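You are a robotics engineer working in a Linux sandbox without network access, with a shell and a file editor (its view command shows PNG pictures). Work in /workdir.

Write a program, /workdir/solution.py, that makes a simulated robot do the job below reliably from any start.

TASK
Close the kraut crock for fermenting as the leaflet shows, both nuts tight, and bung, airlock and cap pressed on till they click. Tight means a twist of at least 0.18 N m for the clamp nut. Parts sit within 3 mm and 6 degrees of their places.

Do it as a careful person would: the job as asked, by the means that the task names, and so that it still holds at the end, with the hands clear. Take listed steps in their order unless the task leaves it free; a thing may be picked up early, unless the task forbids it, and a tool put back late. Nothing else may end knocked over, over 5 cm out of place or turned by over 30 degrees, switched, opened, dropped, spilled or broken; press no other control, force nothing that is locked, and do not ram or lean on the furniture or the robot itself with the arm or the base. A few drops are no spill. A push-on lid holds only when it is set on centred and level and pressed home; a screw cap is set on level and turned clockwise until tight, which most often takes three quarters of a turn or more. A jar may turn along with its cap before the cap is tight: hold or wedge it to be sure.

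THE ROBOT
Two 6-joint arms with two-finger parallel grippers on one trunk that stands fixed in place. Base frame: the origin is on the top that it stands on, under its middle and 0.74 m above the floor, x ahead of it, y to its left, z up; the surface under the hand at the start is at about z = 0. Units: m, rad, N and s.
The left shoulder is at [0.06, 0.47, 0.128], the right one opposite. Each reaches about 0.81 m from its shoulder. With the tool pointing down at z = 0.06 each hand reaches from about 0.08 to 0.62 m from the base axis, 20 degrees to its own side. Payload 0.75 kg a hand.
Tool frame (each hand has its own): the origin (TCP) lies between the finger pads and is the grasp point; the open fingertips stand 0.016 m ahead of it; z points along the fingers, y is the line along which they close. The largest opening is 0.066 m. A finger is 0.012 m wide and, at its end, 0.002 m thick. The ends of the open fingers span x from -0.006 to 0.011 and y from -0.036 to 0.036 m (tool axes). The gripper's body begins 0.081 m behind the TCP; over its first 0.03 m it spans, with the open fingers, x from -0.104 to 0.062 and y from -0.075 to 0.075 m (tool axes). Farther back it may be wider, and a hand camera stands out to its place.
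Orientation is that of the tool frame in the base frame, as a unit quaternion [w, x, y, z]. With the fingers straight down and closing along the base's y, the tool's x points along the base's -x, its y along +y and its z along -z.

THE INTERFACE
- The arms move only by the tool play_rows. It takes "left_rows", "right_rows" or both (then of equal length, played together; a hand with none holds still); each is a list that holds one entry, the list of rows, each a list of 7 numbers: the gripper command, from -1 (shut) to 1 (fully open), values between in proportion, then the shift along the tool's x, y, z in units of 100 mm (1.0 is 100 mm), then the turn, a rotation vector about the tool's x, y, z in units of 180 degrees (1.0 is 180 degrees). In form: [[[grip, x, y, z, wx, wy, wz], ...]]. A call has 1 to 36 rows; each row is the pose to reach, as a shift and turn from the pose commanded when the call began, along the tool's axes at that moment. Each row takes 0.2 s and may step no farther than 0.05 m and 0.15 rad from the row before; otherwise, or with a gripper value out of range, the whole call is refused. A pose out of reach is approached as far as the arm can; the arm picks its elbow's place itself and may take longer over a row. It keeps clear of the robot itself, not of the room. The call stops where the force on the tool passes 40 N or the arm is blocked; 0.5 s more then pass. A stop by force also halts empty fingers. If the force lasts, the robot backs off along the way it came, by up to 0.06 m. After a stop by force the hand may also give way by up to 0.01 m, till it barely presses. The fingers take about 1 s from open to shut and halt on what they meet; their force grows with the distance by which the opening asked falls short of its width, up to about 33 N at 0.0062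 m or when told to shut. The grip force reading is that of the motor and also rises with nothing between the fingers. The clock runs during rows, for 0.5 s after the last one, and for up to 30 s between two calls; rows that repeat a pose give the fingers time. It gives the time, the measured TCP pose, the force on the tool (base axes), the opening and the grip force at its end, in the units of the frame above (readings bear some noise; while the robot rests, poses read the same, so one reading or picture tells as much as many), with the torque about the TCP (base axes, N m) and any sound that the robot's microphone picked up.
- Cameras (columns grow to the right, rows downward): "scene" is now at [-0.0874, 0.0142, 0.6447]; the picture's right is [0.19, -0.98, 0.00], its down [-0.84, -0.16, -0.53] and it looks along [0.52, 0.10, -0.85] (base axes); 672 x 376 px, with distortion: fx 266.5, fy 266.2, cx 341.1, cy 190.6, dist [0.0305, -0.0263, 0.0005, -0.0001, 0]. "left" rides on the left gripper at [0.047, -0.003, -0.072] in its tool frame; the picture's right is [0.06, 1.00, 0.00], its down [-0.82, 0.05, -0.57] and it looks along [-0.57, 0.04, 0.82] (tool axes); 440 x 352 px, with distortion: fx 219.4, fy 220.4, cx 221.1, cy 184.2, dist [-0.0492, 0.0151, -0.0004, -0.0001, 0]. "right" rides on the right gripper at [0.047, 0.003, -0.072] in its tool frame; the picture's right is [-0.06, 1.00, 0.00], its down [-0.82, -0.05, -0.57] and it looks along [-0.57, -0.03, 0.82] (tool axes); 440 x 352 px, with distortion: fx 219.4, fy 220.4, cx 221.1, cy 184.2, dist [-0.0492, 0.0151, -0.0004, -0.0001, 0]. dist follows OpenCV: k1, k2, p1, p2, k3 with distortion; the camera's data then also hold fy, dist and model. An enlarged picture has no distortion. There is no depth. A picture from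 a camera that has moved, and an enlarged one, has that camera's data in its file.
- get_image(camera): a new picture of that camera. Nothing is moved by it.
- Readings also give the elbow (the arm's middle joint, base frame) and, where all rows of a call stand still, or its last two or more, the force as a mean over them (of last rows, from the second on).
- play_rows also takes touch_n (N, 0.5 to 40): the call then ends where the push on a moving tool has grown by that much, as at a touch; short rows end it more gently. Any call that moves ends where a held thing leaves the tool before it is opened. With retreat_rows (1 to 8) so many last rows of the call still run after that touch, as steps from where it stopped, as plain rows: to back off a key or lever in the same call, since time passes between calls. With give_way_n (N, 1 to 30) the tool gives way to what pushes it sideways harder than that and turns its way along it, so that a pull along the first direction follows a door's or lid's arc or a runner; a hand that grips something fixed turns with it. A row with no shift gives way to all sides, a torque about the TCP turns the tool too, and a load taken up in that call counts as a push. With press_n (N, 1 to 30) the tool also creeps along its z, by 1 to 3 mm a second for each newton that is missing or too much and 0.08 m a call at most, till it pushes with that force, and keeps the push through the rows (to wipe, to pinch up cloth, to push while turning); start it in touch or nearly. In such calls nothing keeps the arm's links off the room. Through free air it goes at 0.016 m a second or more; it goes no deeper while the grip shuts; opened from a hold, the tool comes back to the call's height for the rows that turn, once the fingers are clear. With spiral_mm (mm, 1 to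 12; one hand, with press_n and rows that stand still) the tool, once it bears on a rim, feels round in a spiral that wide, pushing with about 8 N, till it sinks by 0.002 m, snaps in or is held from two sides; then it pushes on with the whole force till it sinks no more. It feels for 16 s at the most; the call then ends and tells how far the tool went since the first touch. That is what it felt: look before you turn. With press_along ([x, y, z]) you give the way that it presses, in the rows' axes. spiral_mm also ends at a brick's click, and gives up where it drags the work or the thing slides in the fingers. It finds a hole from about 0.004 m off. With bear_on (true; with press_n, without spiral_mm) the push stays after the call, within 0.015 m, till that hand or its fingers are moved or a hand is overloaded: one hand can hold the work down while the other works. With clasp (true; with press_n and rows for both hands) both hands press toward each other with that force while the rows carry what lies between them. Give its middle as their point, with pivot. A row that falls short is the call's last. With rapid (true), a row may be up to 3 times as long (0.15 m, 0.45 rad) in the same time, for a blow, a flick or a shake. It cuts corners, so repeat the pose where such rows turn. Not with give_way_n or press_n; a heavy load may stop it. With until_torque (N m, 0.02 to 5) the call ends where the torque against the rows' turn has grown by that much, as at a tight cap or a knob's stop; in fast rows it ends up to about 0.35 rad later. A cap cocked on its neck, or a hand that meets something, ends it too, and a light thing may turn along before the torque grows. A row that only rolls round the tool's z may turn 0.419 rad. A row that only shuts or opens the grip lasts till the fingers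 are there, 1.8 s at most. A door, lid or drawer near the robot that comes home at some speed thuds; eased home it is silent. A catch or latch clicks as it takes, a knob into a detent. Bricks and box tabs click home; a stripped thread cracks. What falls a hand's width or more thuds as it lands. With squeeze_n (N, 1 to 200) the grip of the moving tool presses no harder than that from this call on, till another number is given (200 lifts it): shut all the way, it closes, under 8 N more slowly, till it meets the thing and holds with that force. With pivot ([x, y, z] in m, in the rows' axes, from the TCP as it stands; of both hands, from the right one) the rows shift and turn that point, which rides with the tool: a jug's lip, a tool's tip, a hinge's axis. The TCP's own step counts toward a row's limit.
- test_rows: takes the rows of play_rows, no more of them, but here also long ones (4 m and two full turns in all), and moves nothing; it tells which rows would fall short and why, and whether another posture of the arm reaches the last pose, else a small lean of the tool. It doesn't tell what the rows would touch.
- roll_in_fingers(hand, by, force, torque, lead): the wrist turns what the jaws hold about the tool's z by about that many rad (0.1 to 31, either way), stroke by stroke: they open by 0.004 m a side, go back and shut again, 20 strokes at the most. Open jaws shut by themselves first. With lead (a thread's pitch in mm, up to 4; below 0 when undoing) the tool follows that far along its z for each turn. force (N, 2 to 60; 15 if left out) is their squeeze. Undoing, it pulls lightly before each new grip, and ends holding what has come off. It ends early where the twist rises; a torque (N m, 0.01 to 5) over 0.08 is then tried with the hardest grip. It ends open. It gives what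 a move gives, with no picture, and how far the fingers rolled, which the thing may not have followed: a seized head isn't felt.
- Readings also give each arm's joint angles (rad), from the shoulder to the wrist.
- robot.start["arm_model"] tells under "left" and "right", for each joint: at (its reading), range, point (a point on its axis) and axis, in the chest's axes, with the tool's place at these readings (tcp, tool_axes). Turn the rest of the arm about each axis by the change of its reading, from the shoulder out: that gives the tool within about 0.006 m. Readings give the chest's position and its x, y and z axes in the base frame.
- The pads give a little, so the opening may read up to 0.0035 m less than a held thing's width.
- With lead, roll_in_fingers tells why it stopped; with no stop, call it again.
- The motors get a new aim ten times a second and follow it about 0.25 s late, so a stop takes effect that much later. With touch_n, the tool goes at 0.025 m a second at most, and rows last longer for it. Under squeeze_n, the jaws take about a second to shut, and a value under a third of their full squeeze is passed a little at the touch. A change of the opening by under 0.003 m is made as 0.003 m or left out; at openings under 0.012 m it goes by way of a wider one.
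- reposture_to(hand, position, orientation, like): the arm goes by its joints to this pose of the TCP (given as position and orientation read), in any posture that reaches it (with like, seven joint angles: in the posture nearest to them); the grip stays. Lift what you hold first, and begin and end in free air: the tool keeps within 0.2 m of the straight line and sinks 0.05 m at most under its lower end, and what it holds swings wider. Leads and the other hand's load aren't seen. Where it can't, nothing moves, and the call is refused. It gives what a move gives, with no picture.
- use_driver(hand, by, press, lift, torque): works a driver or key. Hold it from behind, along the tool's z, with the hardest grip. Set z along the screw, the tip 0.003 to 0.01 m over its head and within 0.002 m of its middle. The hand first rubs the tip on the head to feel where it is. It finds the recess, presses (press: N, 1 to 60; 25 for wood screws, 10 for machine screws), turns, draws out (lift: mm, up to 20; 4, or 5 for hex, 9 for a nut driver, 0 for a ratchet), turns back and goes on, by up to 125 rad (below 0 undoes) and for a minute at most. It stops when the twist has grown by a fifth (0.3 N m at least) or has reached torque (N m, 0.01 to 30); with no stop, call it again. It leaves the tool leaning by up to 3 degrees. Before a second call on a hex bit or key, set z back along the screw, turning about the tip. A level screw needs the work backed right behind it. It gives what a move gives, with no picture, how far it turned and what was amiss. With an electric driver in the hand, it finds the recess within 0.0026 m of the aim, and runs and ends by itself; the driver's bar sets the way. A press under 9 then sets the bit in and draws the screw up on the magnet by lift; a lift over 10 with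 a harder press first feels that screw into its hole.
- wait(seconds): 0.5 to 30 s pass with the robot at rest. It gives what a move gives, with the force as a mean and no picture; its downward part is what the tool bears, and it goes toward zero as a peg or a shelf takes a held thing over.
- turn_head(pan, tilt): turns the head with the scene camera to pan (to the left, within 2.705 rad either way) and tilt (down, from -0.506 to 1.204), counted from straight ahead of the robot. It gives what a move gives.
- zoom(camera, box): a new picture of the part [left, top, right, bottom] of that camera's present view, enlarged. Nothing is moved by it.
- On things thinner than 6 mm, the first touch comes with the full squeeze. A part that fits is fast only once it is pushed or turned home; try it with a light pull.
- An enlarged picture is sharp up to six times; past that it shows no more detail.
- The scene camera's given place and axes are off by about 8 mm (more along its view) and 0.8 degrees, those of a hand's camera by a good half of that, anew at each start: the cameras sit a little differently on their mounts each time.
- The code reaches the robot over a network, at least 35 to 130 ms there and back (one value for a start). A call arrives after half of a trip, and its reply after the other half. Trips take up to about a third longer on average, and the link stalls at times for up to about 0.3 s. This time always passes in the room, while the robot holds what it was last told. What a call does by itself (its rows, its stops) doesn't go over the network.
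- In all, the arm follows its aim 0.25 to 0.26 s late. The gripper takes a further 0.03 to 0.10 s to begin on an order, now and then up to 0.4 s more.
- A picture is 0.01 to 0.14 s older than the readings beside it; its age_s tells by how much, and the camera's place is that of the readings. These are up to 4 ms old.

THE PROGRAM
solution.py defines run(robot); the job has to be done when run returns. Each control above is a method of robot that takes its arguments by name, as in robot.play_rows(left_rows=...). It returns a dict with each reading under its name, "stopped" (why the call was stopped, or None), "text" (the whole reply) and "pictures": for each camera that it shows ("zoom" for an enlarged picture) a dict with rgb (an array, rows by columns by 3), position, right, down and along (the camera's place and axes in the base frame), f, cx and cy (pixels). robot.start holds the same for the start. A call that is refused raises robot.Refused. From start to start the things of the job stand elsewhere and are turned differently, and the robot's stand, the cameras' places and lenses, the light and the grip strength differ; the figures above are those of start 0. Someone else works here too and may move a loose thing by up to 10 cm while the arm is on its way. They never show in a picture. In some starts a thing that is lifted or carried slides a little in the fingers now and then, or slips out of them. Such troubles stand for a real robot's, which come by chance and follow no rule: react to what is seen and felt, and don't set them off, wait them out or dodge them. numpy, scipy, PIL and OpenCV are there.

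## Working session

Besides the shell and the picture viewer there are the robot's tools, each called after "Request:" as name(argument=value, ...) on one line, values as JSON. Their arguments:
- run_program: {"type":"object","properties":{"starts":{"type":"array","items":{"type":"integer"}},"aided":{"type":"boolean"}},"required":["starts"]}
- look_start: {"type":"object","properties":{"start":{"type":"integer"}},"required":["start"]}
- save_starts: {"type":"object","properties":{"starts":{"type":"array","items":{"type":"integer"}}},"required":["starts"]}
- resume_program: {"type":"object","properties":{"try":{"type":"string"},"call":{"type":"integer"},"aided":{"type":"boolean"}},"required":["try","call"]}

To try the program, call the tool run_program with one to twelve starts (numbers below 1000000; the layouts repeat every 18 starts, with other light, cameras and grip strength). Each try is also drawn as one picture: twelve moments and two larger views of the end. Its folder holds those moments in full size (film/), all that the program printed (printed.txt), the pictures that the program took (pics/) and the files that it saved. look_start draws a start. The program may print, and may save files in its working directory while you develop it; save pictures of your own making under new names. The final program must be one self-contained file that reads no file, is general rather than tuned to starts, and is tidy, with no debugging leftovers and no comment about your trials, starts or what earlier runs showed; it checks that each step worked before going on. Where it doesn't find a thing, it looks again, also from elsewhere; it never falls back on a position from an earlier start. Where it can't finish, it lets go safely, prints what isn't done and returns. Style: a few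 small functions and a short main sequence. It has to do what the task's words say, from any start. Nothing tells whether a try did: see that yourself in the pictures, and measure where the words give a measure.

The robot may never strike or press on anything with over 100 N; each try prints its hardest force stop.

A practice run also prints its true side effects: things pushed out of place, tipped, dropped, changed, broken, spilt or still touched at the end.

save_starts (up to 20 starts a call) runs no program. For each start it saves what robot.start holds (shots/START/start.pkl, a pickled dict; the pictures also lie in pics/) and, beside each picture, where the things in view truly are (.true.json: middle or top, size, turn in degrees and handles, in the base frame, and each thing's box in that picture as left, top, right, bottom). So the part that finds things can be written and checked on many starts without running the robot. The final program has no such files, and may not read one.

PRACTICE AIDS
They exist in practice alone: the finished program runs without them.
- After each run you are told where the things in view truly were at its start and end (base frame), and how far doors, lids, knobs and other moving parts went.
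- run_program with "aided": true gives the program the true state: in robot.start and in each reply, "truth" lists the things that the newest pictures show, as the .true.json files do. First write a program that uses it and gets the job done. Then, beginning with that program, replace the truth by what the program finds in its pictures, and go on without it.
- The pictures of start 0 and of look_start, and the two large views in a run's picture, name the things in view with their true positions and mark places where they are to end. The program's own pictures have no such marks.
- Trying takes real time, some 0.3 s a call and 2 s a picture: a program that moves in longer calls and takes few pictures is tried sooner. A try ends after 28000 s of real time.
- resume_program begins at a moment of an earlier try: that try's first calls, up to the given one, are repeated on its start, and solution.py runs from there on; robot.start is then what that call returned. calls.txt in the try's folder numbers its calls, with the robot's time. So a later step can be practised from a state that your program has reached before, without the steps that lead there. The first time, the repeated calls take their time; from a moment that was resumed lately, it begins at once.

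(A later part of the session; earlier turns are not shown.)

```bash
cd /workdir && cat src/c_vision.py
```

```text
# ---------------------------------------------------------------- fitting shapes to pictures

def camera_pose(shot):
    axes = Rotation.from_matrix(np.array([shot['right'], shot['down'], shot['along']]).T)
    return frame(shot['position'], axes.as_rotvec())


class Picture:
    def __init__(self, shot, pose):
        self.pose, self.rgb = pose, shot['rgb']
        self.f, self.centre = shot['f'], np.array([shot['cx'], shot['cy']])
        self.size = np.array(self.rgb.shape[1::-1])
        lab = cv2.cvtColor(self.rgb.astype(np.float32) / 255, cv2.COLOR_RGB2Lab)
        self.lab = cv2.GaussianBlur(lab, (0, 0), 0.6) * np.float32([1, 1.5, 1.5])
        self.screen, self.tints = np.full(self.rgb.shape[:2], 9, np.float32), None

    def pixels(self, pose, points):
        seen = apply(inv(self.pose) @ pose, points)
        return self.centre + self.f * seen[..., :2] / np.maximum(seen[..., 2:], 0.005), seen[..., 2]

    def on_level(self, pixels, height):
        rays = np.concatenate([(pixels - self.centre) / self.f, np.ones_like(pixels[..., :1])], -1) @ self.pose[:3, :3].T
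        return self.pose[:3, 3] + rays * (height - self.pose[2, 3]) / np.minimum(rays[..., 2:], -0.01)

    def depths(self, bodies):
        """Depth map of (shape, pose) pairs."""
        depth, outlines, ranges = np.full_like(self.screen, 9), [np.zeros((0, 4, 2))], [[]]
        for shape, pose in bodies:
            eye = (inv(pose) @ self.pose)[:3, 3]
            uv, z = self.pixels(pose, shape.quads[(shape.normals * (eye - shape.quads[:, 0])).sum(1) > 0])
            shown = (z.min(1) > 0.005) & (uv.max(1) > 0).all(1) & (uv.min(1) < self.size).all(1)
            outlines.append(uv[shown])
            ranges.append(z[shown].mean(1))
        outlines, ranges = np.rint(np.vstack(outlines) * 8).astype(np.int32), np.concatenate(ranges)
        for i in np.argsort(-ranges):
            cv2.fillConvexPoly(depth, outlines[i], ranges[i], 8, 3)
        return depth

    def hide_behind(self, bodies, margin=4):
        self.screen = np.minimum(self.screen, cv2.erode(self.depths(bodies), np.ones((2 * margin + 1,) * 2)))

    def with_hidden(self, bodies):
        """A copy in which what lies behind the bodies is left out."""
        picture = copy.copy(self)
        picture.hide_behind(bodies, 2)
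        return picture

    def visible(self, shape, pose, depth):
        """Indices of the shape's edges that should show."""
        front = (shape.sides * ((inv(pose) @ self.pose)[:3, 3] - shape.points)[:, None]).sum(2) > 0
        uv, z = self.pixels(pose, shape.points)
        edge = (front[:, 0] != front[:, 1]) | (shape.sharp & front.all(1))
        i = np.flatnonzero(edge & (z > 0.01) & (uv > 4).all(1) & (uv < self.size - 5).all(1))
        u, v = np.rint(uv[i]).astype(int).T
        return i[z[i] < np.minimum(cv2.dilate(depth, np.ones((3, 3))), self.screen)[v, u] + 0.004]

    def edges(self, shape, pose, i):
        """Middles, directions and weights (by length) of edges in the picture."""
        uv = self.pixels(pose, shape.points[i])[0]
        along = (self.pixels(pose, shape.points[i] + shape.along[i] / 10)[0] - uv) * 10
        return uv, unit(along), np.minimum(norm(along) / 5, 2)

    def match(self, shape, pose, i, reach):
        """For each edge: the best step in the picture within reach pixels, its normal, weight and strength."""
        uv, along, length = self.edges(shape, pose, i)
        if not len(i):
            return uv, along, length, length
        across, offsets = along[:, ::-1] * (1, -1), np.arange(-2 * reach - 3, 2 * reach + 4) / 2
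        profile = sum(sample(self.lab, (uv + k * along)[:, None] + offsets[:, None] * across[:, None])
                      for k in (-1.5, 0, 1.5)) / 3
        steps = norm(profile[:, 2:] - profile[:, :-2])
        a, b, c, offsets = steps[:, :-2], steps[:, 1:-1], steps[:, 2:], offsets[2:-2]
        peaks = b * (b > a) * (b >= c)
        best = np.arange(len(i)), np.argmax(peaks * np.exp(-(offsets / reach) ** 2), 1)
        offset = offsets[best[1]] + np.clip((a - c) / np.minimum(a - 2 * b + c, -1e-6), -1, 1)[best] / 4
        return uv + offset[:, None] * across, across, length, peaks[best] ** 2 / (peaks[best] ** 2 + 25)


def sample(image, uv):
    return cv2.remap(image, uv.astype(np.float32), None, cv2.INTER_LINEAR, borderMode=cv2.BORDER_REPLICATE)


@dataclass
class Fit:
    x: np.ndarray
    covariance: np.ndarray
    matched: np.ndarray
    expected: np.ndarray

    def quality(self, bodies=slice(None)):
        """Share of the visible edges that were found."""
        return self.matched[bodies].sum() / max(self.expected[bodies].sum(), 10)


def fit(pictures, scene, sigma, reaches=(8, 5, 3, 2, 2), start=None):
    """Finds the x (prior: 0 +- sigma) for which scene(x), one list of (shape, pose) a picture, fits best."""
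    x = np.zeros(len(sigma)) if start is None else start
    for reach in reaches:
        found = []
        for picture, bodies in zip(pictures, scene(x)):
            depth = picture.depths(bodies)
            for shape, pose in bodies:
                i = picture.visible(shape, pose, depth)
                found.append((picture, i, *picture.match(shape, pose, i, reach)))

        def misfit(y):
            return np.concatenate([((picture.pixels(pose, shape.points[i])[0] - uv) * across).sum(1)
                                   for (shape, pose), (picture, i, uv, across, *_)
                                   in zip(itertools.chain(*scene(y)), found)])

        length, strength = (np.concatenate([f[k] for f in found]) for k in (4, 5))
        before = misfit(x)
        slopes = np.stack([(misfit(x + step / 1000) - before) * 1000 for step in np.diag(sigma)], 1)
        after = before
        for scale in np.maximum(0.35, reach / 3 * 0.75 ** np.arange(8)):
            weight = length * strength / (1 + (after / scale) ** 2) ** 2 / (1 + scale ** 2)
            covariance = inv(slopes.T @ (weight[:, None] * slopes) + np.eye(len(x)))
            step = -covariance @ (slopes.T @ (weight * before) + x / sigma)
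            after = before + slopes @ step
        x = x + step * sigma
    body = np.repeat(np.arange(len(found)), [len(f[1]) for f in found])
    matched, expected = (np.bincount(body, length * hit, len(found)) for hit in ((abs(after) < 1) & (strength > 0.2), 1))
    return Fit(x, covariance * np.outer(sigma, sigma), matched, expected)


def search(picture, scenes, reach):
    """Slides each list of (shape, pose) up to reach pixels across the picture; gives the best one's index and shift."""
    step = max(1.0, reach / 14)
    lab = cv2.GaussianBlur(picture.lab, (0, 0), step * 0.7)
    gx, gy = (cv2.Sobel(lab, -1, *d) * step for d in ((1, 0), (0, 1)))
    steps = np.array([norm(gx * np.sin(a) - gy * np.cos(a)) for a in np.arange(12) * np.pi / 12])
    steps = (steps - np.roll(steps, 6, 0)) / (steps + 30) * (picture.screen > 0.12)
    steps = np.pad(steps, [(0, 0)] + [(int(reach) + 2,) * 2] * 2)
    offsets = np.arange(-reach, reach + 0.1, step)
    shifts, scores = np.stack(np.meshgrid(offsets, offsets), -1).reshape(-1, 1, 2), []
    for bodies in scenes:
        depth = picture.depths(bodies)
        edges = [picture.edges(shape, pose, picture.visible(shape, pose, depth)) for shape, pose in bodies]
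        uv, along, length = (np.concatenate(column) for column in zip(*edges))
        some = slice(None, None, len(uv) // 400 + 1)
        u, v = np.rint(uv[some] + shifts + int(reach) + 2).astype(int).transpose(2, 0, 1)
        bins = np.rint(np.arctan2(along[some, 1], along[some, 0]) * 12 / np.pi).astype(int) % 12
        scores.append(steps[bins, v, u] @ length[some] / (length[some].sum() + 10))
    best, shift = np.unravel_index(np.argmax(scores), np.shape(scores))
    return best, shifts[shift, 0]


def measure(picture, scenes, basis, reach, sigma):
    """Fits the likeliest list of (shape, pose) as one body that lies up to reach metres aside.

    It shifts along and turns about the axes of basis. Gives the new poses and the fit's quality.
    """
    def fitted(bodies, start):
        def scene(x):
            return [[(shape, basis @ nudge(x) @ inv(basis) @ pose) for shape, pose in bodies]]

        result = fit([picture], scene, sigma, (10, 8, 5, 3, 2, 2) if start.any() else (6, 4, 3, 2, 2), start)
        return [pose for _, pose in scene(result.x)[0]], result.quality()

    uv, distance = picture.pixels(basis, np.eye(4, 3, -1) * MM)
    best, shift = search(picture, scenes, reach * picture.f / distance[0])
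    slopes = (uv[1:] - uv[0]).T / MM * sigma[:3]
    start = np.r_[sigma[:3] * (shift @ inv(slopes @ slopes.T + np.eye(2)) @ slopes), 0, 0, 0]
    return max(fitted(scenes[0], np.zeros(6)), fitted(scenes[best], start), key=lambda found: found[1])


def measure_one(picture, shape, poses, reach, sigma, basis=None):
    basis = frame(apply(poses[0], shape.middle)) if basis is None else basis
    (pose,), quality = measure(picture, [[(shape, pose)] for pose in poses], basis, reach, sigma)
    return pose, quality


class Camera:
    """Subclasses give lens (a whole picture), viewpoint and shoot(box)."""

    def whole(self):
        return self.shoot([0, 0, *self.lens.size.tolist()])

    def close_up(self, point, radius):
        x, y, z = apply(inv(self.viewpoint), point)
        z, size = max(z, 0.01), self.lens.size
        height = np.clip(2.4 * self.lens.f * max(radius, 0.04) / z + 8, size[1] / 6, size[1])
        half = size * height / size[1] / 2
        centre = np.clip(self.lens.centre + self.lens.f * np.array([x, y]) / z, half, size - half)
        return self.shoot(np.r_[centre - half, centre + half].round(1).tolist())


class Head(Camera):
    def __init__(self, robot):
        self.robot, self.correction = robot, np.eye(4)
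        robot.turn_head(pan=0.0, tilt=1.0)
        shot = robot.get_image(camera='scene')['pictures']['scene']
        self.lens = Picture(shot, camera_pose(shot))

    @property
    def viewpoint(self):
        return self.correction @ self.lens.pose

    def shoot(self, box):
        shot = self.robot.zoom(camera='scene', box=box)['pictures']['zoom']
        return Picture(shot, self.correction @ camera_pose(shot))

    def overview(self):
        return [self.shoot((np.tile(self.lens.size, 2) * (x, y, x + 0.54, y + 0.54)).round().tolist())
                for x in (0.0, 0.46) for y in (0.08, 0.46)]
```

```bash
cd /workdir && cat src/d_parts.py
```

```text
# ---------------------------------------------------------------- the parts and where they are

# Colour against the table's: log red/green, log blue/green, log brightness; then the tolerance of each.
COLOURS = {
    'crock': (0.47, -0.47, -0.80, 0.20, 0.22, 0.35), 'holder': (0.44, -0.55, -0.50, 0.12, 0.15, 0.35),
    'lid': (0.35, -0.52, -0.05, 0.12, 0.16, 0.35), 'grid': (0.13, -0.12, 0.45, 0.09, 0.09, 0.32),
    'stone': (0.14, -0.14, -0.10, 0.09, 0.09, 0.50), 'seal': (0.95, -0.45, -0.55, 0.40, 0.22, 0.60),
    'nut': (-0.42, 0.42, -0.45, 0.27, 0.25, 0.60), 'bung': (0.13, -0.07, -0.95, 0.16, 0.16, 0.50),
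    'cup': (0.05, -0.075, 0.27, 0.05, 0.05, 0.25), 'bell': (1.30, -0.15, -0.65, 0.40, 0.20, 0.55),
    'cap': (0.33, -1.50, -0.25, 0.22, 0.60, 0.50),
}
TABLE = (0, 0, -0.2, 0.07, 0.07, 0.45)
CELL = 0.003
AREA = np.dstack(np.meshgrid(np.arange(-0.1, 0.7, CELL), np.arange(-0.58, 0.7, CELL), indexing='ij'))
LYING = {'cup': 16.5, 'bell': 10.75, 'nut': 13.95, 'bung': 13.3}


@dataclass(eq=False)
class Part:
    kind: str
    pose: np.ndarray = None
    in_hand: np.ndarray = None
    fitted: bool = False
    squashed: Shape = None

    @property
    def shape(self):
        return self.squashed or SHAPES[self.kind]

    @property
    def body(self):
        return self.shape, self.pose

    @property
    def middle(self):
        return apply(self.pose, self.shape.middle)

    def rests(self, position, step=5):
        """The ways in which it can lie on the table with its middle over a position, in groups."""
        middle = self.shape.middle
        turns = spin('z', np.arange(0, 180 if self.kind in ('crock', 'lid') else 360, step) * DEG)
        ways = [(np.eye(4)[None] if self.kind not in ('crock', 'holder', 'lid', 'stone') else turns, middle[2])]
        if self.kind in LYING:
            ways.append((turns[::2] @ spin('y', np.pi / 2), LYING[self.kind] * MM))
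        return [frame((*position[:2], height)) @ turned @ frame(-middle) for turned, height in ways]


def locate(picture, part, groups, reach, sigma):
    """The best fit of a part from groups of poses, and its quality. What lies on its side is tried end for end."""
    tried = [measure_one(picture, part.shape, poses, reach, sigma) for poses in groups]
    pose = max(tried, key=lambda found: found[1])[0]
    if 1 < tilt(pose) < 2.1:
        waist = np.array([0, 0, 0.0384]) if part.kind == 'cup' else part.shape.middle
        swapped = pose @ frame(waist) @ spin('y', np.pi) @ frame(-waist)
        tried.append(measure_one(picture, part.shape, [swapped], reach, sigma))
    return max(tried, key=lambda found: found[1])


def tints(picture):
    """Each pixel's colour against that of the table round it, as in COLOURS."""
    r, g, b = np.log(cv2.GaussianBlur(picture.rgb.astype(np.float32), (0, 0), 0.8) + 10).transpose(2, 0, 1)
    colour = np.dstack([r - g, b - g, (r + g + b) / 3])
    ground = picture.on_level(np.dstack(np.meshgrid(*map(np.arange, picture.size))), 0)
    bare = (norm((ground[..., :2] - (0.25, 0.05)) / (0.35, 0.55)) < 1) & (picture.screen > 8)
    if not bare.any():
        return colour * np.nan
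    usual = np.median(colour[bare], 0)
    table = (abs(colour - usual) < (0.06, 0.06, 0.4)).all(2).astype(np.float32)[..., None]
    near = cv2.blur(np.dstack([(colour - usual) * table, table]), (91, 91))
    return colour - usual - near[..., :3] / (near[..., 3:] + 0.02)


def from_above(pictures, colour, height):
    """Map over AREA of where the pictures show a colour, and of where they see at all."""
    points = np.dstack([AREA, AREA[..., 0] * 0 + height])
    alike, seen = np.zeros((2, *AREA.shape[:2]), np.float32)
    for picture in pictures:
        if picture.tints is None:
            picture.tints = tints(picture)
        uv = picture.pixels(np.eye(4), points)[0]
        shown = (sample(picture.screen, uv) > 8) & ((uv > 0) & (uv < picture.size)).all(2)
        alike += shown * sample((abs(picture.tints - colour[:3]) < colour[3:]).all(2).astype(np.float32), uv)
        seen += shown
    return alike / np.maximum(seen, 1), seen > 0


def sightings(part, pictures):
    """Places where a patch of the part's colour and size lies on the table, the likeliest first."""
    shape = part.shape
    alike, seen = from_above(pictures, COLOURS[part.kind], shape.middle[2])
    other = np.maximum(alike, seen - from_above(pictures, TABLE, shape.middle[2])[0])
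    span = int(shape.radius * 1.5 / CELL) + 5
    r = np.hypot(*np.mgrid[-span:span + 1, -span:span + 1]) * CELL / (shape.radius + CELL)
    ring = (r > 1.15) & (r <= r[0, span])
    score = np.minimum(cv2.filter2D(alike, -1, (r < 1) * (1 - 0.3 * r * r)) * CELL ** 2 / shape.area, 1.2)
    score *= np.maximum(0, 1 - 1.3 * cv2.filter2D(other, -1, ring / ring.sum())) ** 2 * (norm(AREA) > 0.075)
    for _ in range(3):
        if score.max() < 0.12:
            return
        distance = norm(AREA - AREA[np.unravel_index(score.argmax(), score.shape)])
        score[distance < max(shape.radius, 0.03)] = 0
        yield np.r_[np.average(AREA[distance < shape.radius], 0, alike[distance < shape.radius] + 1e-6), shape.middle[2]]


class Bench:
    """All that is known about the things on the table."""

    def __init__(self, head, arms):
        self.head, self.arms = head, arms
        kinds = 'leaflet crock holder lid grid seal stone stone cap bell nut nut bung cup'
        self.parts = [Part(kind) for kind in kinds.split()]
        self.crock = self.named('crock')[0]
        self.fixtures = [(POST, np.eye(4))] + [(ARM_BASE, frame(arm.shoulder * (1, 1, 0))) for arm in arms]

    def named(self, *kinds):
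        return [part for kind in kinds for part in self.parts if part.kind == kind]

    def known(self, but=()):
        return [part for part in self.parts if part.pose is not None and part not in but]

    def bodies(self, but=()):
        return self.fixtures + [part.body for part in self.known(but)]

    def assembly(self, but=None):
        """The crock and the parts that show on it."""
        hidden = [but] + self.named('grid', 'stone') * self.named('lid')[0].fitted
        return [self.crock] + [part for part in self.parts if part.fitted and part not in hidden]

    def clicks(self):
        """Push fits heard going home, less those heard coming loose."""
        return sum(arm.clicks for arm in self.arms)

    def move_crock(self, motion):
        for part in self.parts:
            if part.fitted or part is self.crock:
                part.pose = motion @ part.pose

    def find_leaflet(self):
        """The leaflet stands somewhere at the back, facing the robot."""
        picture, leaflet = self.head.whole(), self.named('leaflet')[0]
        poses = [frame((x, y, 0), (0, 0, yaw * DEG)) for x in (0.58, 0.65, 0.72) for y in (-0.15, 0, 0.15)
                 for yaw in range(-102, -77, 4)]
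        pose, quality = measure_one(picture, leaflet.shape, poses, 0.1, spread([60, 60, 8], [1, 1, 5]),
                                    frame((0.65, 0, 0.13)))
        if quality > 0.4:
            leaflet.pose = pose

    def identify(self, part, camera, position, doubt):
        """Looks closely at a position, and takes the part's pose from there if its outline fits."""
        picture = camera.close_up(position, part.shape.radius + 0.015)
        if camera in self.arms:
            camera.masked(picture)
        picture.hide_behind(self.bodies([part]), 2)
        sigma = spread([30, 30, doubt], [doubt / 8, doubt / 8, 6])
        pose, quality = locate(picture, part, part.rests(position), 0.012 + part.shape.radius / 4, sigma)
        if quality > 0.42:
            part.pose = pose
        return quality > 0.42

    def spot(self, camera, parts, doubt=2.0, pictures=None):
        """Looks for those of the parts that have no pose; doubt is that of the table's height in mm."""
        missing = [part for part in parts if part.pose is None and part.kind in COLOURS]
        if missing:
            pictures = pictures or camera.overview()
            for picture in pictures:
                picture.hide_behind(self.bodies())
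        for part in missing:
            if any(self.identify(part, camera, position, doubt) for position in sightings(part, pictures)):
                for picture in pictures:
                    picture.hide_behind([part.body])

    def follow_crock(self):
        """Measures the crock, with all that is on it, from the head; searches round about if it has moved."""
        for reach in (0.012, 0.11, 0.012):
            top = self.crock.pose @ up(0.13)
            turns = top @ spin('z', np.arange(0, 180 if reach > 0.1 else 1, 12) * DEG) @ inv(top)
            poses, quality = measure(self.head.close_up(top[:3, 3] - (0, 0, 0.03), 0.09 + reach),
                                     [[(part.shape, turn @ part.pose) for part in self.assembly()] for turn in turns],
                                     top, reach, spread([reach / MM, reach / MM, 0.01], [0.001, 0.001, 5]))
            if quality > 0.45 or reach > 0.1:
                self.move_crock(poses[0] @ inv(self.crock.pose))
            if quality > 0.45 and reach < 0.1:
                return
        raise Trouble('the crock is not to be seen')

    def refresh(self):
        """Forgets loose parts where the head sees bare table, and looks for all that are missing."""
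        pictures = self.head.overview()
        loose = [part for part in self.parts if not part.fitted and part.kind in HANDLES]
        bare = from_above(pictures, TABLE, 0.005)[0]
        for part in loose:
            if part.pose is not None:
                i, j = np.rint((apply(part.pose, part.shape.cloud)[:, :2] - AREA[0, 0]) / CELL).astype(int).T
                if bare[i.clip(0, len(bare) - 1), j.clip(0, bare.shape[1] - 1)].mean() > 0.8:
                    part.pose = None
        self.spot(self.head, loose, pictures=pictures)

    def level(self):
        """Corrects the head camera's height and tilt so that the things stand on z = 0."""
        parts = self.known(self.named('leaflet'))
        rows = np.array([np.r_[1, part.middle[:2], part.pose[2, 3]] * part.shape.radius / 0.06 / MM
                         for part in parts if tilt(part.pose) < 0.5]).reshape(-1, 4)
        rows = np.vstack([rows, np.eye(3, 4) / (0.012, 0.014, 0.014, 1)])
        height, along_x, along_y = least_squares(lambda p: rows @ np.r_[p, -1], np.zeros(3), loss='soft_l1').x
        correction = frame((0, 0, -height), (-along_y, along_x, 0))
        self.head.correction = correction @ self.head.correction
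        for part in self.known():
            part.pose = correction @ part.pose
            self.stand(part)

    def stand(self, part, camera=None):
        """Sets a measured part level on the table, sliding it along the line of sight."""
        pose, eye = part.pose, (camera or self.head).viewpoint[:3, 3]
        rest = min(np.vstack(part.rests(part.middle, 90)), key=lambda r: abs(tilt(r) - tilt(pose)))
        height = apply(rest, part.shape.middle)[2]
        middle = eye + (part.middle - eye) * (height - eye[2]) / (part.middle[2] - eye[2])
        ahead = pose[:3, 2 if 0.5 < tilt(rest) < 2.6 else 0]
        part.pose = (frame(middle, (0, 0, np.arctan2(ahead[1], ahead[0]))) @ spin('y', tilt(rest))
                     @ frame(-part.shape.middle))
```

```bash
cd /workdir && cat src/e_arm.py src/f_plan.py
```

```text
# ---------------------------------------------------------------- the arms

STICTION = np.array([2.5, 18, 6, 4, 6, 4]) / 1000
DITHER = np.array([5, 0, 12, 8, 12, 8]) / 1000
STIFFNESS = np.array([200, 150, 280, 120, 120, 20])
WIDEST = 0.066


def pointing(position, yaw=0.0, lean=0.0, toward=None):
    """Tool pose that points down, leaning so that the fingers point toward an azimuth."""
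    toward = yaw if toward is None else toward
    return frame(position) @ spin('z', toward) @ spin('y', -lean) @ spin('z', yaw - toward) @ spin('y', np.pi)


class Arm(Camera):
    """Joint angles q are those read by the motors; poses are true ones, as far as calibrated."""

    def __init__(self, robot, side):
        self.robot, self.side, self.sign = robot, side, 1 if side == 'left' else -1
        model = robot.start['arm_model'][side]
        shoulder, elbow, wrist, tcp = np.array([*(model['point'][j] for j in (1, 3, 5)), model['tcp']])
        self.shoulder = shoulder + robot.start['chest position']
        self.upper, self.fore, self.hand = norm(elbow - shoulder), norm(wrist - elbow), norm(tcp - wrist)
        self.crook = np.arccos((elbow - shoulder)[2] / self.upper) - model['at'][1]
        self.low, self.high = np.array([[-1.32, -1.7, 0.5, -2.2, 0.3, -2.92], [1.32, 1.17, 2.95, 2.2, 2.12, 2.92]])
        self.errors, self.mount_error, self.sightings, self.clicks = np.zeros(18), np.zeros(6), [], 0
        self.read(robot.start)
        self.lens = Picture(robot.start['pictures'][side], None)
        self.mount = inv(self.forward(self.q)) @ camera_pose(robot.start['pictures'][side])
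        self.aim, self.sag, self.grip, self.load = self.q, np.array([0, -0.014, -0.006, 0, 0, 0]), 1.0, None
        self.troubled, self.trim = False, np.eye(4)

    def forearm(self, q):
        return (frame(self.shoulder) @ spin('z', q[..., 0]) @ spin('y', q[..., 1] + self.crook) @ up(self.upper)
                @ spin('y', q[..., 2] - self.crook))

    def forward(self, q):
        return (self.forearm(q) @ up(self.fore) @ spin('z', q[..., 3]) @ spin('y', q[..., 4]) @ spin('z', q[..., 5])
                @ up(self.hand))

    def inverse(self, pose):
        x, y, z = np.moveaxis(pose[..., :3, 3] - self.hand * pose[..., :3, 2] - self.shoulder, -1, 0)
        cosine = (x * x + y * y + z * z - self.upper ** 2 - self.fore ** 2) / (2 * self.upper * self.fore)
        swing, bend = np.arctan2(y, x), np.arccos(np.clip(cosine, -1, 1))
        lift = np.arctan2(np.hypot(x, y), z) - np.arctan2(self.fore * np.sin(bend), self.upper + self.fore * np.cos(bend))
        r = spin('y', -lift - bend) @ spin('z', -swing) @ pose
        return np.stack([swing, lift - self.crook, bend + self.crook, np.arctan2(r[..., 1, 2], r[..., 0, 2]),
                         tilt(r), np.arctan2(r[..., 2, 1], -r[..., 2, 0])], -1)

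    def tool_at(self, q, errors=None):
        errors = self.errors if errors is None else errors
        return self.trim @ nudge(errors[6:12]) @ self.forward(q + errors[:6])

    def camera_at(self, q, errors=None):
        errors = self.errors if errors is None else errors
        return self.tool_at(q, errors) @ nudge_about(self.mount[:3, 3], errors[12:]) @ self.mount

    def joints_for(self, pose):
        return self.inverse(inv(self.trim @ nudge(self.errors[6:12])) @ pose) - self.errors[:6]

    def slack(self, q):
        """How far the joints are inside their useful range."""
        return np.minimum(q - self.low, self.high - q).min(-1)

    @property
    def tool(self):
        return self.tool_at(self.q)

    def read(self, reply):
        w, x, y, z = reply[self.side + '_orientation']
        self.q = self.inverse(frame(reply[self.side + '_position'], Rotation.from_quat([x, y, z, w]).as_rotvec()))
        self.opening, self.reply = reply[self.side + '_grip_width'], reply
        self.clicks += str(reply.get('heard')).count('snap') - str(reply.get('heard')).count('pop')

    def rows(self, path, start):
        steps = twist(inv(self.forward(start)) @ self.forward(np.array(path))) * np.repeat([10, 1 / np.pi], 3)
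        for before, turn in zip(steps[:-1, 3:], steps[1:, 3:]):
            if norm(turn - before) > 1:
                turn -= 2 * unit(turn)
        return {self.side + '_rows': [[[self.grip, *step] for step in steps.tolist()]]}

    def play(self, path, **options):
        """Plays joint aims as rows. Tells whether they all ran."""
        path = self.between([self.aim, *path])
        for first in range(0, len(path), 20):
            piece = path[first:first + 20]
            self.read(self.robot.play_rows(**self.rows(piece, self.aim), **options))
            self.aim = self.q if self.reply['stopped'] else piece[-1]
            if self.reply['stopped']:
                return False
        return True

    def between(self, waypoints, pace=1.0):
        """Joint aims through the waypoints, close enough to be rows."""
        path = []
        for a, b in zip(waypoints, waypoints[1:]):
            poses = self.forward(np.linspace(a, b, 9))
            steps = twist(inv(poses[:-1]) @ poses[1:])
            count = 8 * max(norm(steps[:, :3]).max() / 0.04, norm(steps[:, 3:]).max() / 0.13) / pace
            path += list(np.linspace(a, b, int(count) + 2)[1:])
        return path

    def can_follow(self, waypoints):
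        """Asks the robot whether this way keeps clear of its own body."""
        path = self.between(waypoints)
        path = path[::-1][::len(path) // 30 + 1][::-1]
        return 'every row is in reach' in self.robot.test_rows(**self.rows(path, self.aim))['text']

    def anchor(self):
        """Commands the present aim outright, so that later rows count from a known pose."""
        pose = self.forward(self.aim)
        self.read(self.robot.reposture_to(hand=self.side, position=pose[:3, 3].tolist(), like=np.insert(self.aim, 2, 0).tolist(),
                                          orientation=np.roll(Rotation.from_matrix(pose[:3, :3]).as_quat(), 1).tolist()))

    def follow(self, path, free=True, **options):
        """Takes the joints along a path, drawing each against its friction; in free air it learns their sag."""
        path = np.array([self.q, *path])
        ways, mark = np.zeros_like(path), self.q
        for i, q in enumerate(path[1:], 1):
            moved = abs(q - mark) > 0.002
            ways[i], mark = np.where(moved, np.sign(q - mark), ways[i - 1]), np.where(moved, q, mark)
        aims = (path + self.sag + STICTION * ways)[1:]
        done = self.play([*aims, aims[-1]], **options)
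        if done and free:
            self.sag = self.sag + 0.7 * (path[-1] - self.q) * abs(ways[-1])
        return done

    def line(self, goal, step=0.01, **options):
        """Takes the tool straight to a pose."""
        start = self.tool
        way = twist(inv(start) @ goal)
        count = int(max(norm(way[:3]) / step, norm(way[3:]) / 0.08)) + 1
        return self.follow(self.joints_for(start @ nudge(np.outer(np.arange(1, count + 1) / count, way))), **options)

    def shoulder_still(self, goal):
        """Joints that reach the goal's position with the shoulder, the stickiest joint, left where it is."""
        q = self.joints_for(goal)
        slopes = twist(inv(goal) @ self.tool_at(q + np.eye(6) * 1e-4)).T * 1e4 / spread(0.2, 0.6)[:, None]
        lag = self.q[1] - q[1]
        return q + np.insert(np.linalg.lstsq(np.delete(slopes, 1, 1), -slopes[:, 1] * lag, None)[0], 1, lag)

    def settle(self, goal, within=0.5, point=(0, 0, 0)):
        """Brings a point of the tool within some mm of its goal, shaking the joints free of their friction."""
        for _ in range(3):
            if abs(self.joints_for(goal)[1] - self.q[1]) > 0.009:
                self.line(goal)
        sag = self.sag
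        for attempt in range(5):
            error = apply(goal, np.array(point)) - apply(self.tool, np.array(point))
            if norm(error * (1, 1, 0.4)) < within * MM and norm(twist(inv(goal) @ self.tool)[3:]) < 0.03:
                return
            q = self.shoulder_still(goal)
            aim = frame(apply(goal, np.array(point)) - apply(self.tool_at(q), np.array(point))) @ goal
            q = self.shoulder_still(aim)
            if attempt:
                self.sag = np.clip(self.sag + 0.6 * (self.shoulder_still(frame(error) @ aim) - q), sag - 0.01, sag + 0.01)
            self.play([q + self.sag + DITHER * (-0.82) ** k for k in range(13)] + [q + self.sag] * 2)

    def swung(self, pose, height):
        """The pose as the shoulder alone would lift it by a height."""
        return self.tool_at(self.joints_for(pose) - np.eye(6)[1] * height / norm((pose[:3, 3] - self.shoulder)[:2]))

    def lower(self, depth):
        """Lets the tool down by the shoulder alone, so that the other joints stay as they were settled."""
        lever = norm((self.tool[:3, 3] - self.shoulder)[:2])
        goal = self.q[1] + depth / lever
        aim = goal + self.sag[1] + STICTION[1]
        while goal - self.q[1] > 0.0005 / lever and aim - self.q[1] - self.sag[1] < 2.6 * STICTION[1] + depth / lever:
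            lifts = np.linspace(self.aim[1], aim, 3 + int(abs(aim - self.aim[1]) / 0.008))[1:]
            if not self.play([np.r_[self.aim[0], lift, self.aim[2:]] for lift in (*lifts, aim)]):
                return
            aim, depth = aim + max(goal - self.q[1], 0.004), (goal - self.q[1]) * lever

    def press(self, goal, force, point):
        """Aims at a pose and so far beyond it that a point of the tool presses straight down with a force."""
        q = self.joints_for(goal)
        heights = (self.tool_at(q + np.eye(7, 6, -1) * 1e-4) @ np.r_[point, 1])[:, 2]
        torques = force * (heights[0] - heights[1:]) * 1e4
        aim = q + self.sag + torques / STIFFNESS + STICTION * np.tanh(torques)
        return self.play(self.between([self.aim, aim], 0.1) + [aim] * 2)

    def open(self, width):
        self.grip = float(np.clip(2 * width / WIDEST - 1, -1, 1))
        self.play([self.aim])

    def close(self, force):
        self.grip = -1.0
        self.play([self.aim], squeeze_n=force)

    @property
    def viewpoint(self):
        return self.camera_at(self.q)

    def shoot(self, box):
        shot = self.robot.zoom(camera=self.side, box=box)['pictures']['zoom']
        self.q = self.inverse(camera_pose(shot) @ inv(self.mount))
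        return Picture(shot, self.viewpoint)

    def masked(self, picture):
        picture.hide_behind(fingers(FINGERS, self.tool, self.opening))
        return picture

    def overview(self):
        return [self.masked(self.whole())]

    def calibrate_mount(self):
        """Finds how the camera sits, from the fingers' outlines at two openings."""
        views = []
        for self.grip in (0.0, 1.0):
            self.play([self.aim])
            views.append((self.whole(), self.tool, self.opening))
        result = fit([view[0] for view in views],
                     lambda x: [fingers(FINGER_TIPS, tool @ inv(nudge_about(self.mount[:3, 3], x)), opening)
                                for _, tool, opening in views], spread(4, 0.4), (14, 10, 6, 4, 2, 2))
        self.errors[12:] = self.mount_error = result.x

    def calibrate_joints(self, picture, landmarks):
        """Adds where the landmarks show the camera to be, and solves for the joints' offsets anew."""
        def seen_from(x):
            return [(shape, picture.pose @ inv(picture.pose @ nudge(x)) @ pose) for shape, pose in landmarks]

        rolls = np.outer(np.arange(-8, 9, 2) * DEG, np.eye(6)[5])
        best, (du, dv) = search(picture, [seen_from(x) for x in rolls], 42 if len(self.sightings) < 3 else 14)
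        start = rolls[best] + np.array([0, 0, 0, dv, -du, 0]) * 0.85 / picture.f
        result = fit([picture], lambda x: [seen_from(x)], spread(15, 4), (12, 10, 8, 5, 3, 2, 2), start)
        if result.quality() < 0.5 or result.matched.sum() < 60:
            return
        weights = np.linalg.cholesky(inv(9 * result.covariance + np.diag(spread(0.7, 0.2) ** 2))).T
        self.sightings.append((self.q, inv(picture.pose @ nudge(result.x)), weights))
        qs, measured, weights = map(np.array, zip(*self.sightings))
        prior, sigma = np.r_[np.zeros(12), self.mount_error], np.r_[[2 * DEG] * 6, spread([10, 10, 2], [0.3, 0.3, 1]), spread(1, 0.3)]

        def misfit(errors):
            seen = weights @ twist(measured @ self.camera_at(qs, errors))[..., None]
            return np.r_[seen.ravel(), (errors - prior) / sigma]

        self.errors = least_squares(misfit, self.errors, x_scale=sigma, loss='soft_l1', f_scale=2).x


# ---------------------------------------------------------------- planning

@dataclass
class Handle:
    """Where a part is gripped (mm, its own frame), how wide it is there, and how far the fingers open."""
    point: tuple
    width: float
    opening: float
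    force: float = 30


HANDLES = {
    'grid': Handle((0, 0, 25), 14, 28), 'stone': Handle((0, 28, 23), 14.4, 22),
    'seal': Handle((0, 62, 8.5), 8.6, 20), 'lid': Handle((0, 0, 19.5), 43.6, 60),
    'nut': Handle((0, 0, 9), 27.9, 42), 'bung': Handle((0, 0, 20), 30, 44, 12),
    'cup': Handle((0, 0, 48), 33, 48), 'bell': Handle((0, 0, 28.5), 21.5, 34), 'cap': Handle((0, 0, 8), 39.7, 54),
}
PAD = np.array([0.0025, 0, 0.011])
ROUND = spin('z', np.arange(0, 360, 10) * DEG)
HOVER = 0.045
STEEPEST = 51 * DEG


def grasps(kind):
    """Tool poses in the part's frame."""
    turns = {'stone': ROUND, 'lid': ROUND, 'seal': ROUND[::18]}.get(kind, ROUND[:1])
    leans = np.arange(-140, 141, 5 if kind == 'cup' else 10) if kind in LYING else np.arange(-50, 51, 10)
    tools = turns[:, None] @ spin('y', np.pi - leans * DEG) @ frame(-PAD)
    return frame(np.array(HANDLES[kind].point) * MM) @ tools.reshape(-1, 4, 4)


def twins(kind, pose):
    """The poses in which the part looks the same."""
    return pose @ {'stone': ROUND[:1], 'lid': ROUND[::18]}.get(kind, ROUND)


def cloud(*skins):
    return np.vstack([skin.reshape(-1, 3) for skin in skins]) * MM


TIP_CLOUD = cloud(loft(oblong(-12, 16, 1, 18, -22), oblong(-2, 8.5, 0, 2, 16), 6))
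KNUCKLE_CLOUD = cloud(loft(oblong(-24, 30, 2, 27, -68), oblong(-18, 23, 2, 25, -36), 14))
BODY_CLOUD = cloud(block(-30, 30, 75, -110, -70, 16), block(36, 62, 16, -110, -63, 12),
                   block(-115, -30, 28, -135, -82, 16), block(-40, 40, 40, -240, -110, 22))


class Terrain:
    """Height maps of the things on the table, swollen by a few margins."""
    CORNER, STEP, MARGINS = np.array([-0.3, -0.9]), 0.002, (0, 0.002, 0.008, 0.018)

    def __init__(self, bodies):
        quads = np.vstack([apply(pose, shape.quads[shape.normals @ pose[2, :3] > 0.01]) for shape, pose in bodies])
        heights, tops = np.zeros((620, 900), np.float32), quads[..., 2].max(1)
        outlines = self.cells(quads)[..., ::-1].astype(np.int32)
        for i in np.argsort(tops):
            cv2.fillConvexPoly(heights, np.ascontiguousarray(outlines[i]), tops[i])
        heights[:, :self.cells(np.array([0, SIDE_WALL]))[1]] = 1
        self.maps = [cv2.dilate(heights + (heights > 0) * np.float32(margin),
                                cv2.getStructuringElement(cv2.MORPH_ELLIPSE, (2 * round(margin / self.STEP) + 1,) * 2))
                     for margin in self.MARGINS]

    def cells(self, points):
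        return np.rint((points[..., :2] - self.CORNER) / self.STEP).astype(int).clip(0, (619, 899))

    def crowding(self, poses, points, costs, sag=0.0):
        """For each pose, the cost of the tightest margin that one of the points breaks."""
        moved = points @ poses[:, :3, :3].transpose(0, 2, 1) + poses[:, None, :3, 3]
        i, j = self.cells(moved).transpose(2, 0, 1)
        return np.max([(moved[..., 2] - sag < heights[i, j]).any(1) * cost for heights, cost in zip(self.maps, costs)], 0)

    def cost(self, arm, q, openings, load=None):
        """How closely postures come to things; 100 or more is a collision."""
        tools = arm.tool_at(q)
        tips, knuckles = (np.vstack([(points + (0, opening / 2, 0)) * (1, side, 1) for side in (1, -1) for opening in openings])
                          for points in (TIP_CLOUD, KNUCKLE_CLOUD))
        cost = self.crowding(tools, tips, (100, 1.5, 0.3, 0.05))
        cost += self.crowding(tools, np.vstack([knuckles, BODY_CLOUD]), (100, 100, 5, 0.4), 0.008)
        cost += self.crowding(arm.forearm(q), cloud(block(-30, 30, 30, 60, 300, 30)), (100, 100, 5, 0.4), 0.01)
        return cost if load is None else cost + self.crowding(tools, load, (100, 100, 1, 0.2), 0.005)


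SIDE_WALL = -0.575


def reach_costs(arm, tools, terrain, handle, hover):
    """The cost of working at each tool pose, coming from hover above it; infinite where it can't be done."""
    cost, lean = np.full(tools.shape[:-2], np.inf), np.pi - tilt(tools)
    usable = (lean < STEEPEST) & (abs(tools[..., 2, 1]) < 0.36)
    if usable.any():
        q, above = (arm.joints_for(up(height) @ tools[usable]) for height in (0.002, hover))
        slack = np.minimum(arm.slack(q), arm.slack(above))
        costs = np.where(slack > 0, 3 * lean[usable] ** 2 + 3 * np.maximum(0.15 - slack, 0) + 0.03 * abs(q[:, 5])
                         + 6 * tools[usable][:, 2, 1] ** 2, np.inf)
        costs[slack > 0] += terrain.cost(arm, q[slack > 0], (handle.width * MM, handle.opening * MM)) if (slack > 0).any() else 0
        cost[usable] = np.where(costs < 100, costs, np.inf)
    return cost


@dataclass
class Target:
    """The poses that a part may be let go at, and from how high above it comes down."""
    poses: np.ndarray
    hover: float = HOVER
    fuss: float = 1.0


@dataclass
class Move:
    cost: float
    arm: Arm
    grasp: np.ndarray
    target: Target


class Planner:
    """Chooses the arm and grasp that take a part to its target, by way of the table if need be."""

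    def __init__(self, bench, part):
        self.arms, self.part, self.terrain = bench.arms, part, Terrain(bench.bodies([part]))
        self.grasps, self.handle = grasps(part.kind), HANDLES[part.kind]

    def costs(self, target):
        """Indexed by arm, pose and grasp."""
        tools = target.poses[:, None] @ self.grasps
        return target.fuss * np.array([reach_costs(arm, tools, self.terrain, self.handle, target.hover) for arm in self.arms])

    def free_spots(self, tilts):
        """Targets on the table with room round them, those nearest to both arms first."""
        spots = np.array([(x, y) for x in np.arange(0.17, 0.47, 0.03) for y in np.arange(-0.3, 0.31, 0.03)])
        for spot in spots[np.argsort(norm((spots - (0.28, 0)) * (1, 1.3)))]:
            poses = np.vstack(self.part.rests(spot, 15 if self.part.kind in LYING else 45))
            poses = poses[np.isin(np.rint(tilt(poses) / DEG), tilts)]
            for pose in poses[self.terrain.crowding(up(0.001) @ poses, self.part.shape.cloud, (1, 1, 1, 1)) == 0]:
                yield Target(twins(self.part.kind, pose))

    def spot_for_load(self, arm):
        for spot in self.free_spots((0, 90)):
            if reach_costs(arm, spot.poses @ inv(self.part.in_hand), self.terrain, self.handle, HOVER).min() < 3:
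                return spot
        raise Trouble(f'no place to put the {self.part.kind} down')

    def first_move(self, target):
        here = twins(self.part.kind, self.part.pose)
        picking, ending = self.costs(Target(here)), self.costs(target).min(1)

        def move(placing, target, later=0.0):
            total = picking + placing[:, None]
            arm, twin, grasp = np.unravel_index(total.argmin(), total.shape)
            return Move(total.min() + later, self.arms[arm], inv(self.part.pose) @ here[twin] @ self.grasps[grasp], target)

        if not np.isfinite(picking).any() or not np.isfinite(ending).any():
            raise Trouble(f'no way to grip the {self.part.kind} where it is or where it goes')
        best, least = move(ending, target), picking.min() + ending.min() + 1.5
        lying = self.part.kind == 'cup' or tilt(self.part.pose) > 2
        for count, spot in enumerate(self.free_spots([90 if lying else 0])):
            if best.cost < least + 0.3 + count * 0.02:
                break
            resting = self.costs(spot).min(1)
            best = min(best, move(resting, spot, min((resting + ending).min(), 30) + 1.5), key=lambda m: m.cost)
        if not np.isfinite(best.cost):
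            raise Trouble(f'no way to move the {self.part.kind}')
        return best


def raised(arm, q, height, shift):
    """A posture above q, drawn in toward the shoulder as far as that takes."""
    tool = arm.tool_at(q)
    tool = frame((*shift, max(0, height - tool[2, 3]))) @ tool
    wrist = apply(tool, np.array([0, 0, -arm.hand])) - arm.shoulder
    excess = max(0, norm(wrist[:2]) - np.sqrt(max(0.59 ** 2 - wrist[2] ** 2, 0.01)))
    return arm.joints_for(frame(-excess * unit(wrist * (1, 1, 0))) @ tool).clip(arm.low, arm.high)


def travel(bench, arm, goal):
    """Takes the arm to a posture by the clearest of many ways over the things."""
    held = arm.load
    terrain = Terrain(bench.bodies([held]))
    load = apply(held.in_hand, held.shape.cloud[::len(held.shape.cloud) // 250 + 1]) if held else None
    random, ways = np.random.default_rng(0), [[arm.q, goal]]
    for height, scatter in itertools.product(np.arange(0.1, 0.37, 0.03), (0, 0.03, 0.06)):
        ways.append([arm.q, *[raised(arm, q, height, random.normal(size=2) * scatter) for q in (arm.q, goal)], goal])

    def cost(way):
        path = np.array(arm.between(way, 0.4))
        costs = terrain.cost(arm, path, [arm.opening], load)
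        return np.where(costs < 100, costs, 1e4).sum() + len(path) * 0.01

    for way in sorted(ways, key=cost)[:6]:
        if cost(way) < 1e4 and arm.can_follow(way):
            if not arm.follow(arm.between(way, 0.65 if held else 0.8)):
                raise Trouble('the arm was stopped on its way: ' + str(arm.reply['stopped']))
            return
    raise Trouble('no clear way for the arm')
```

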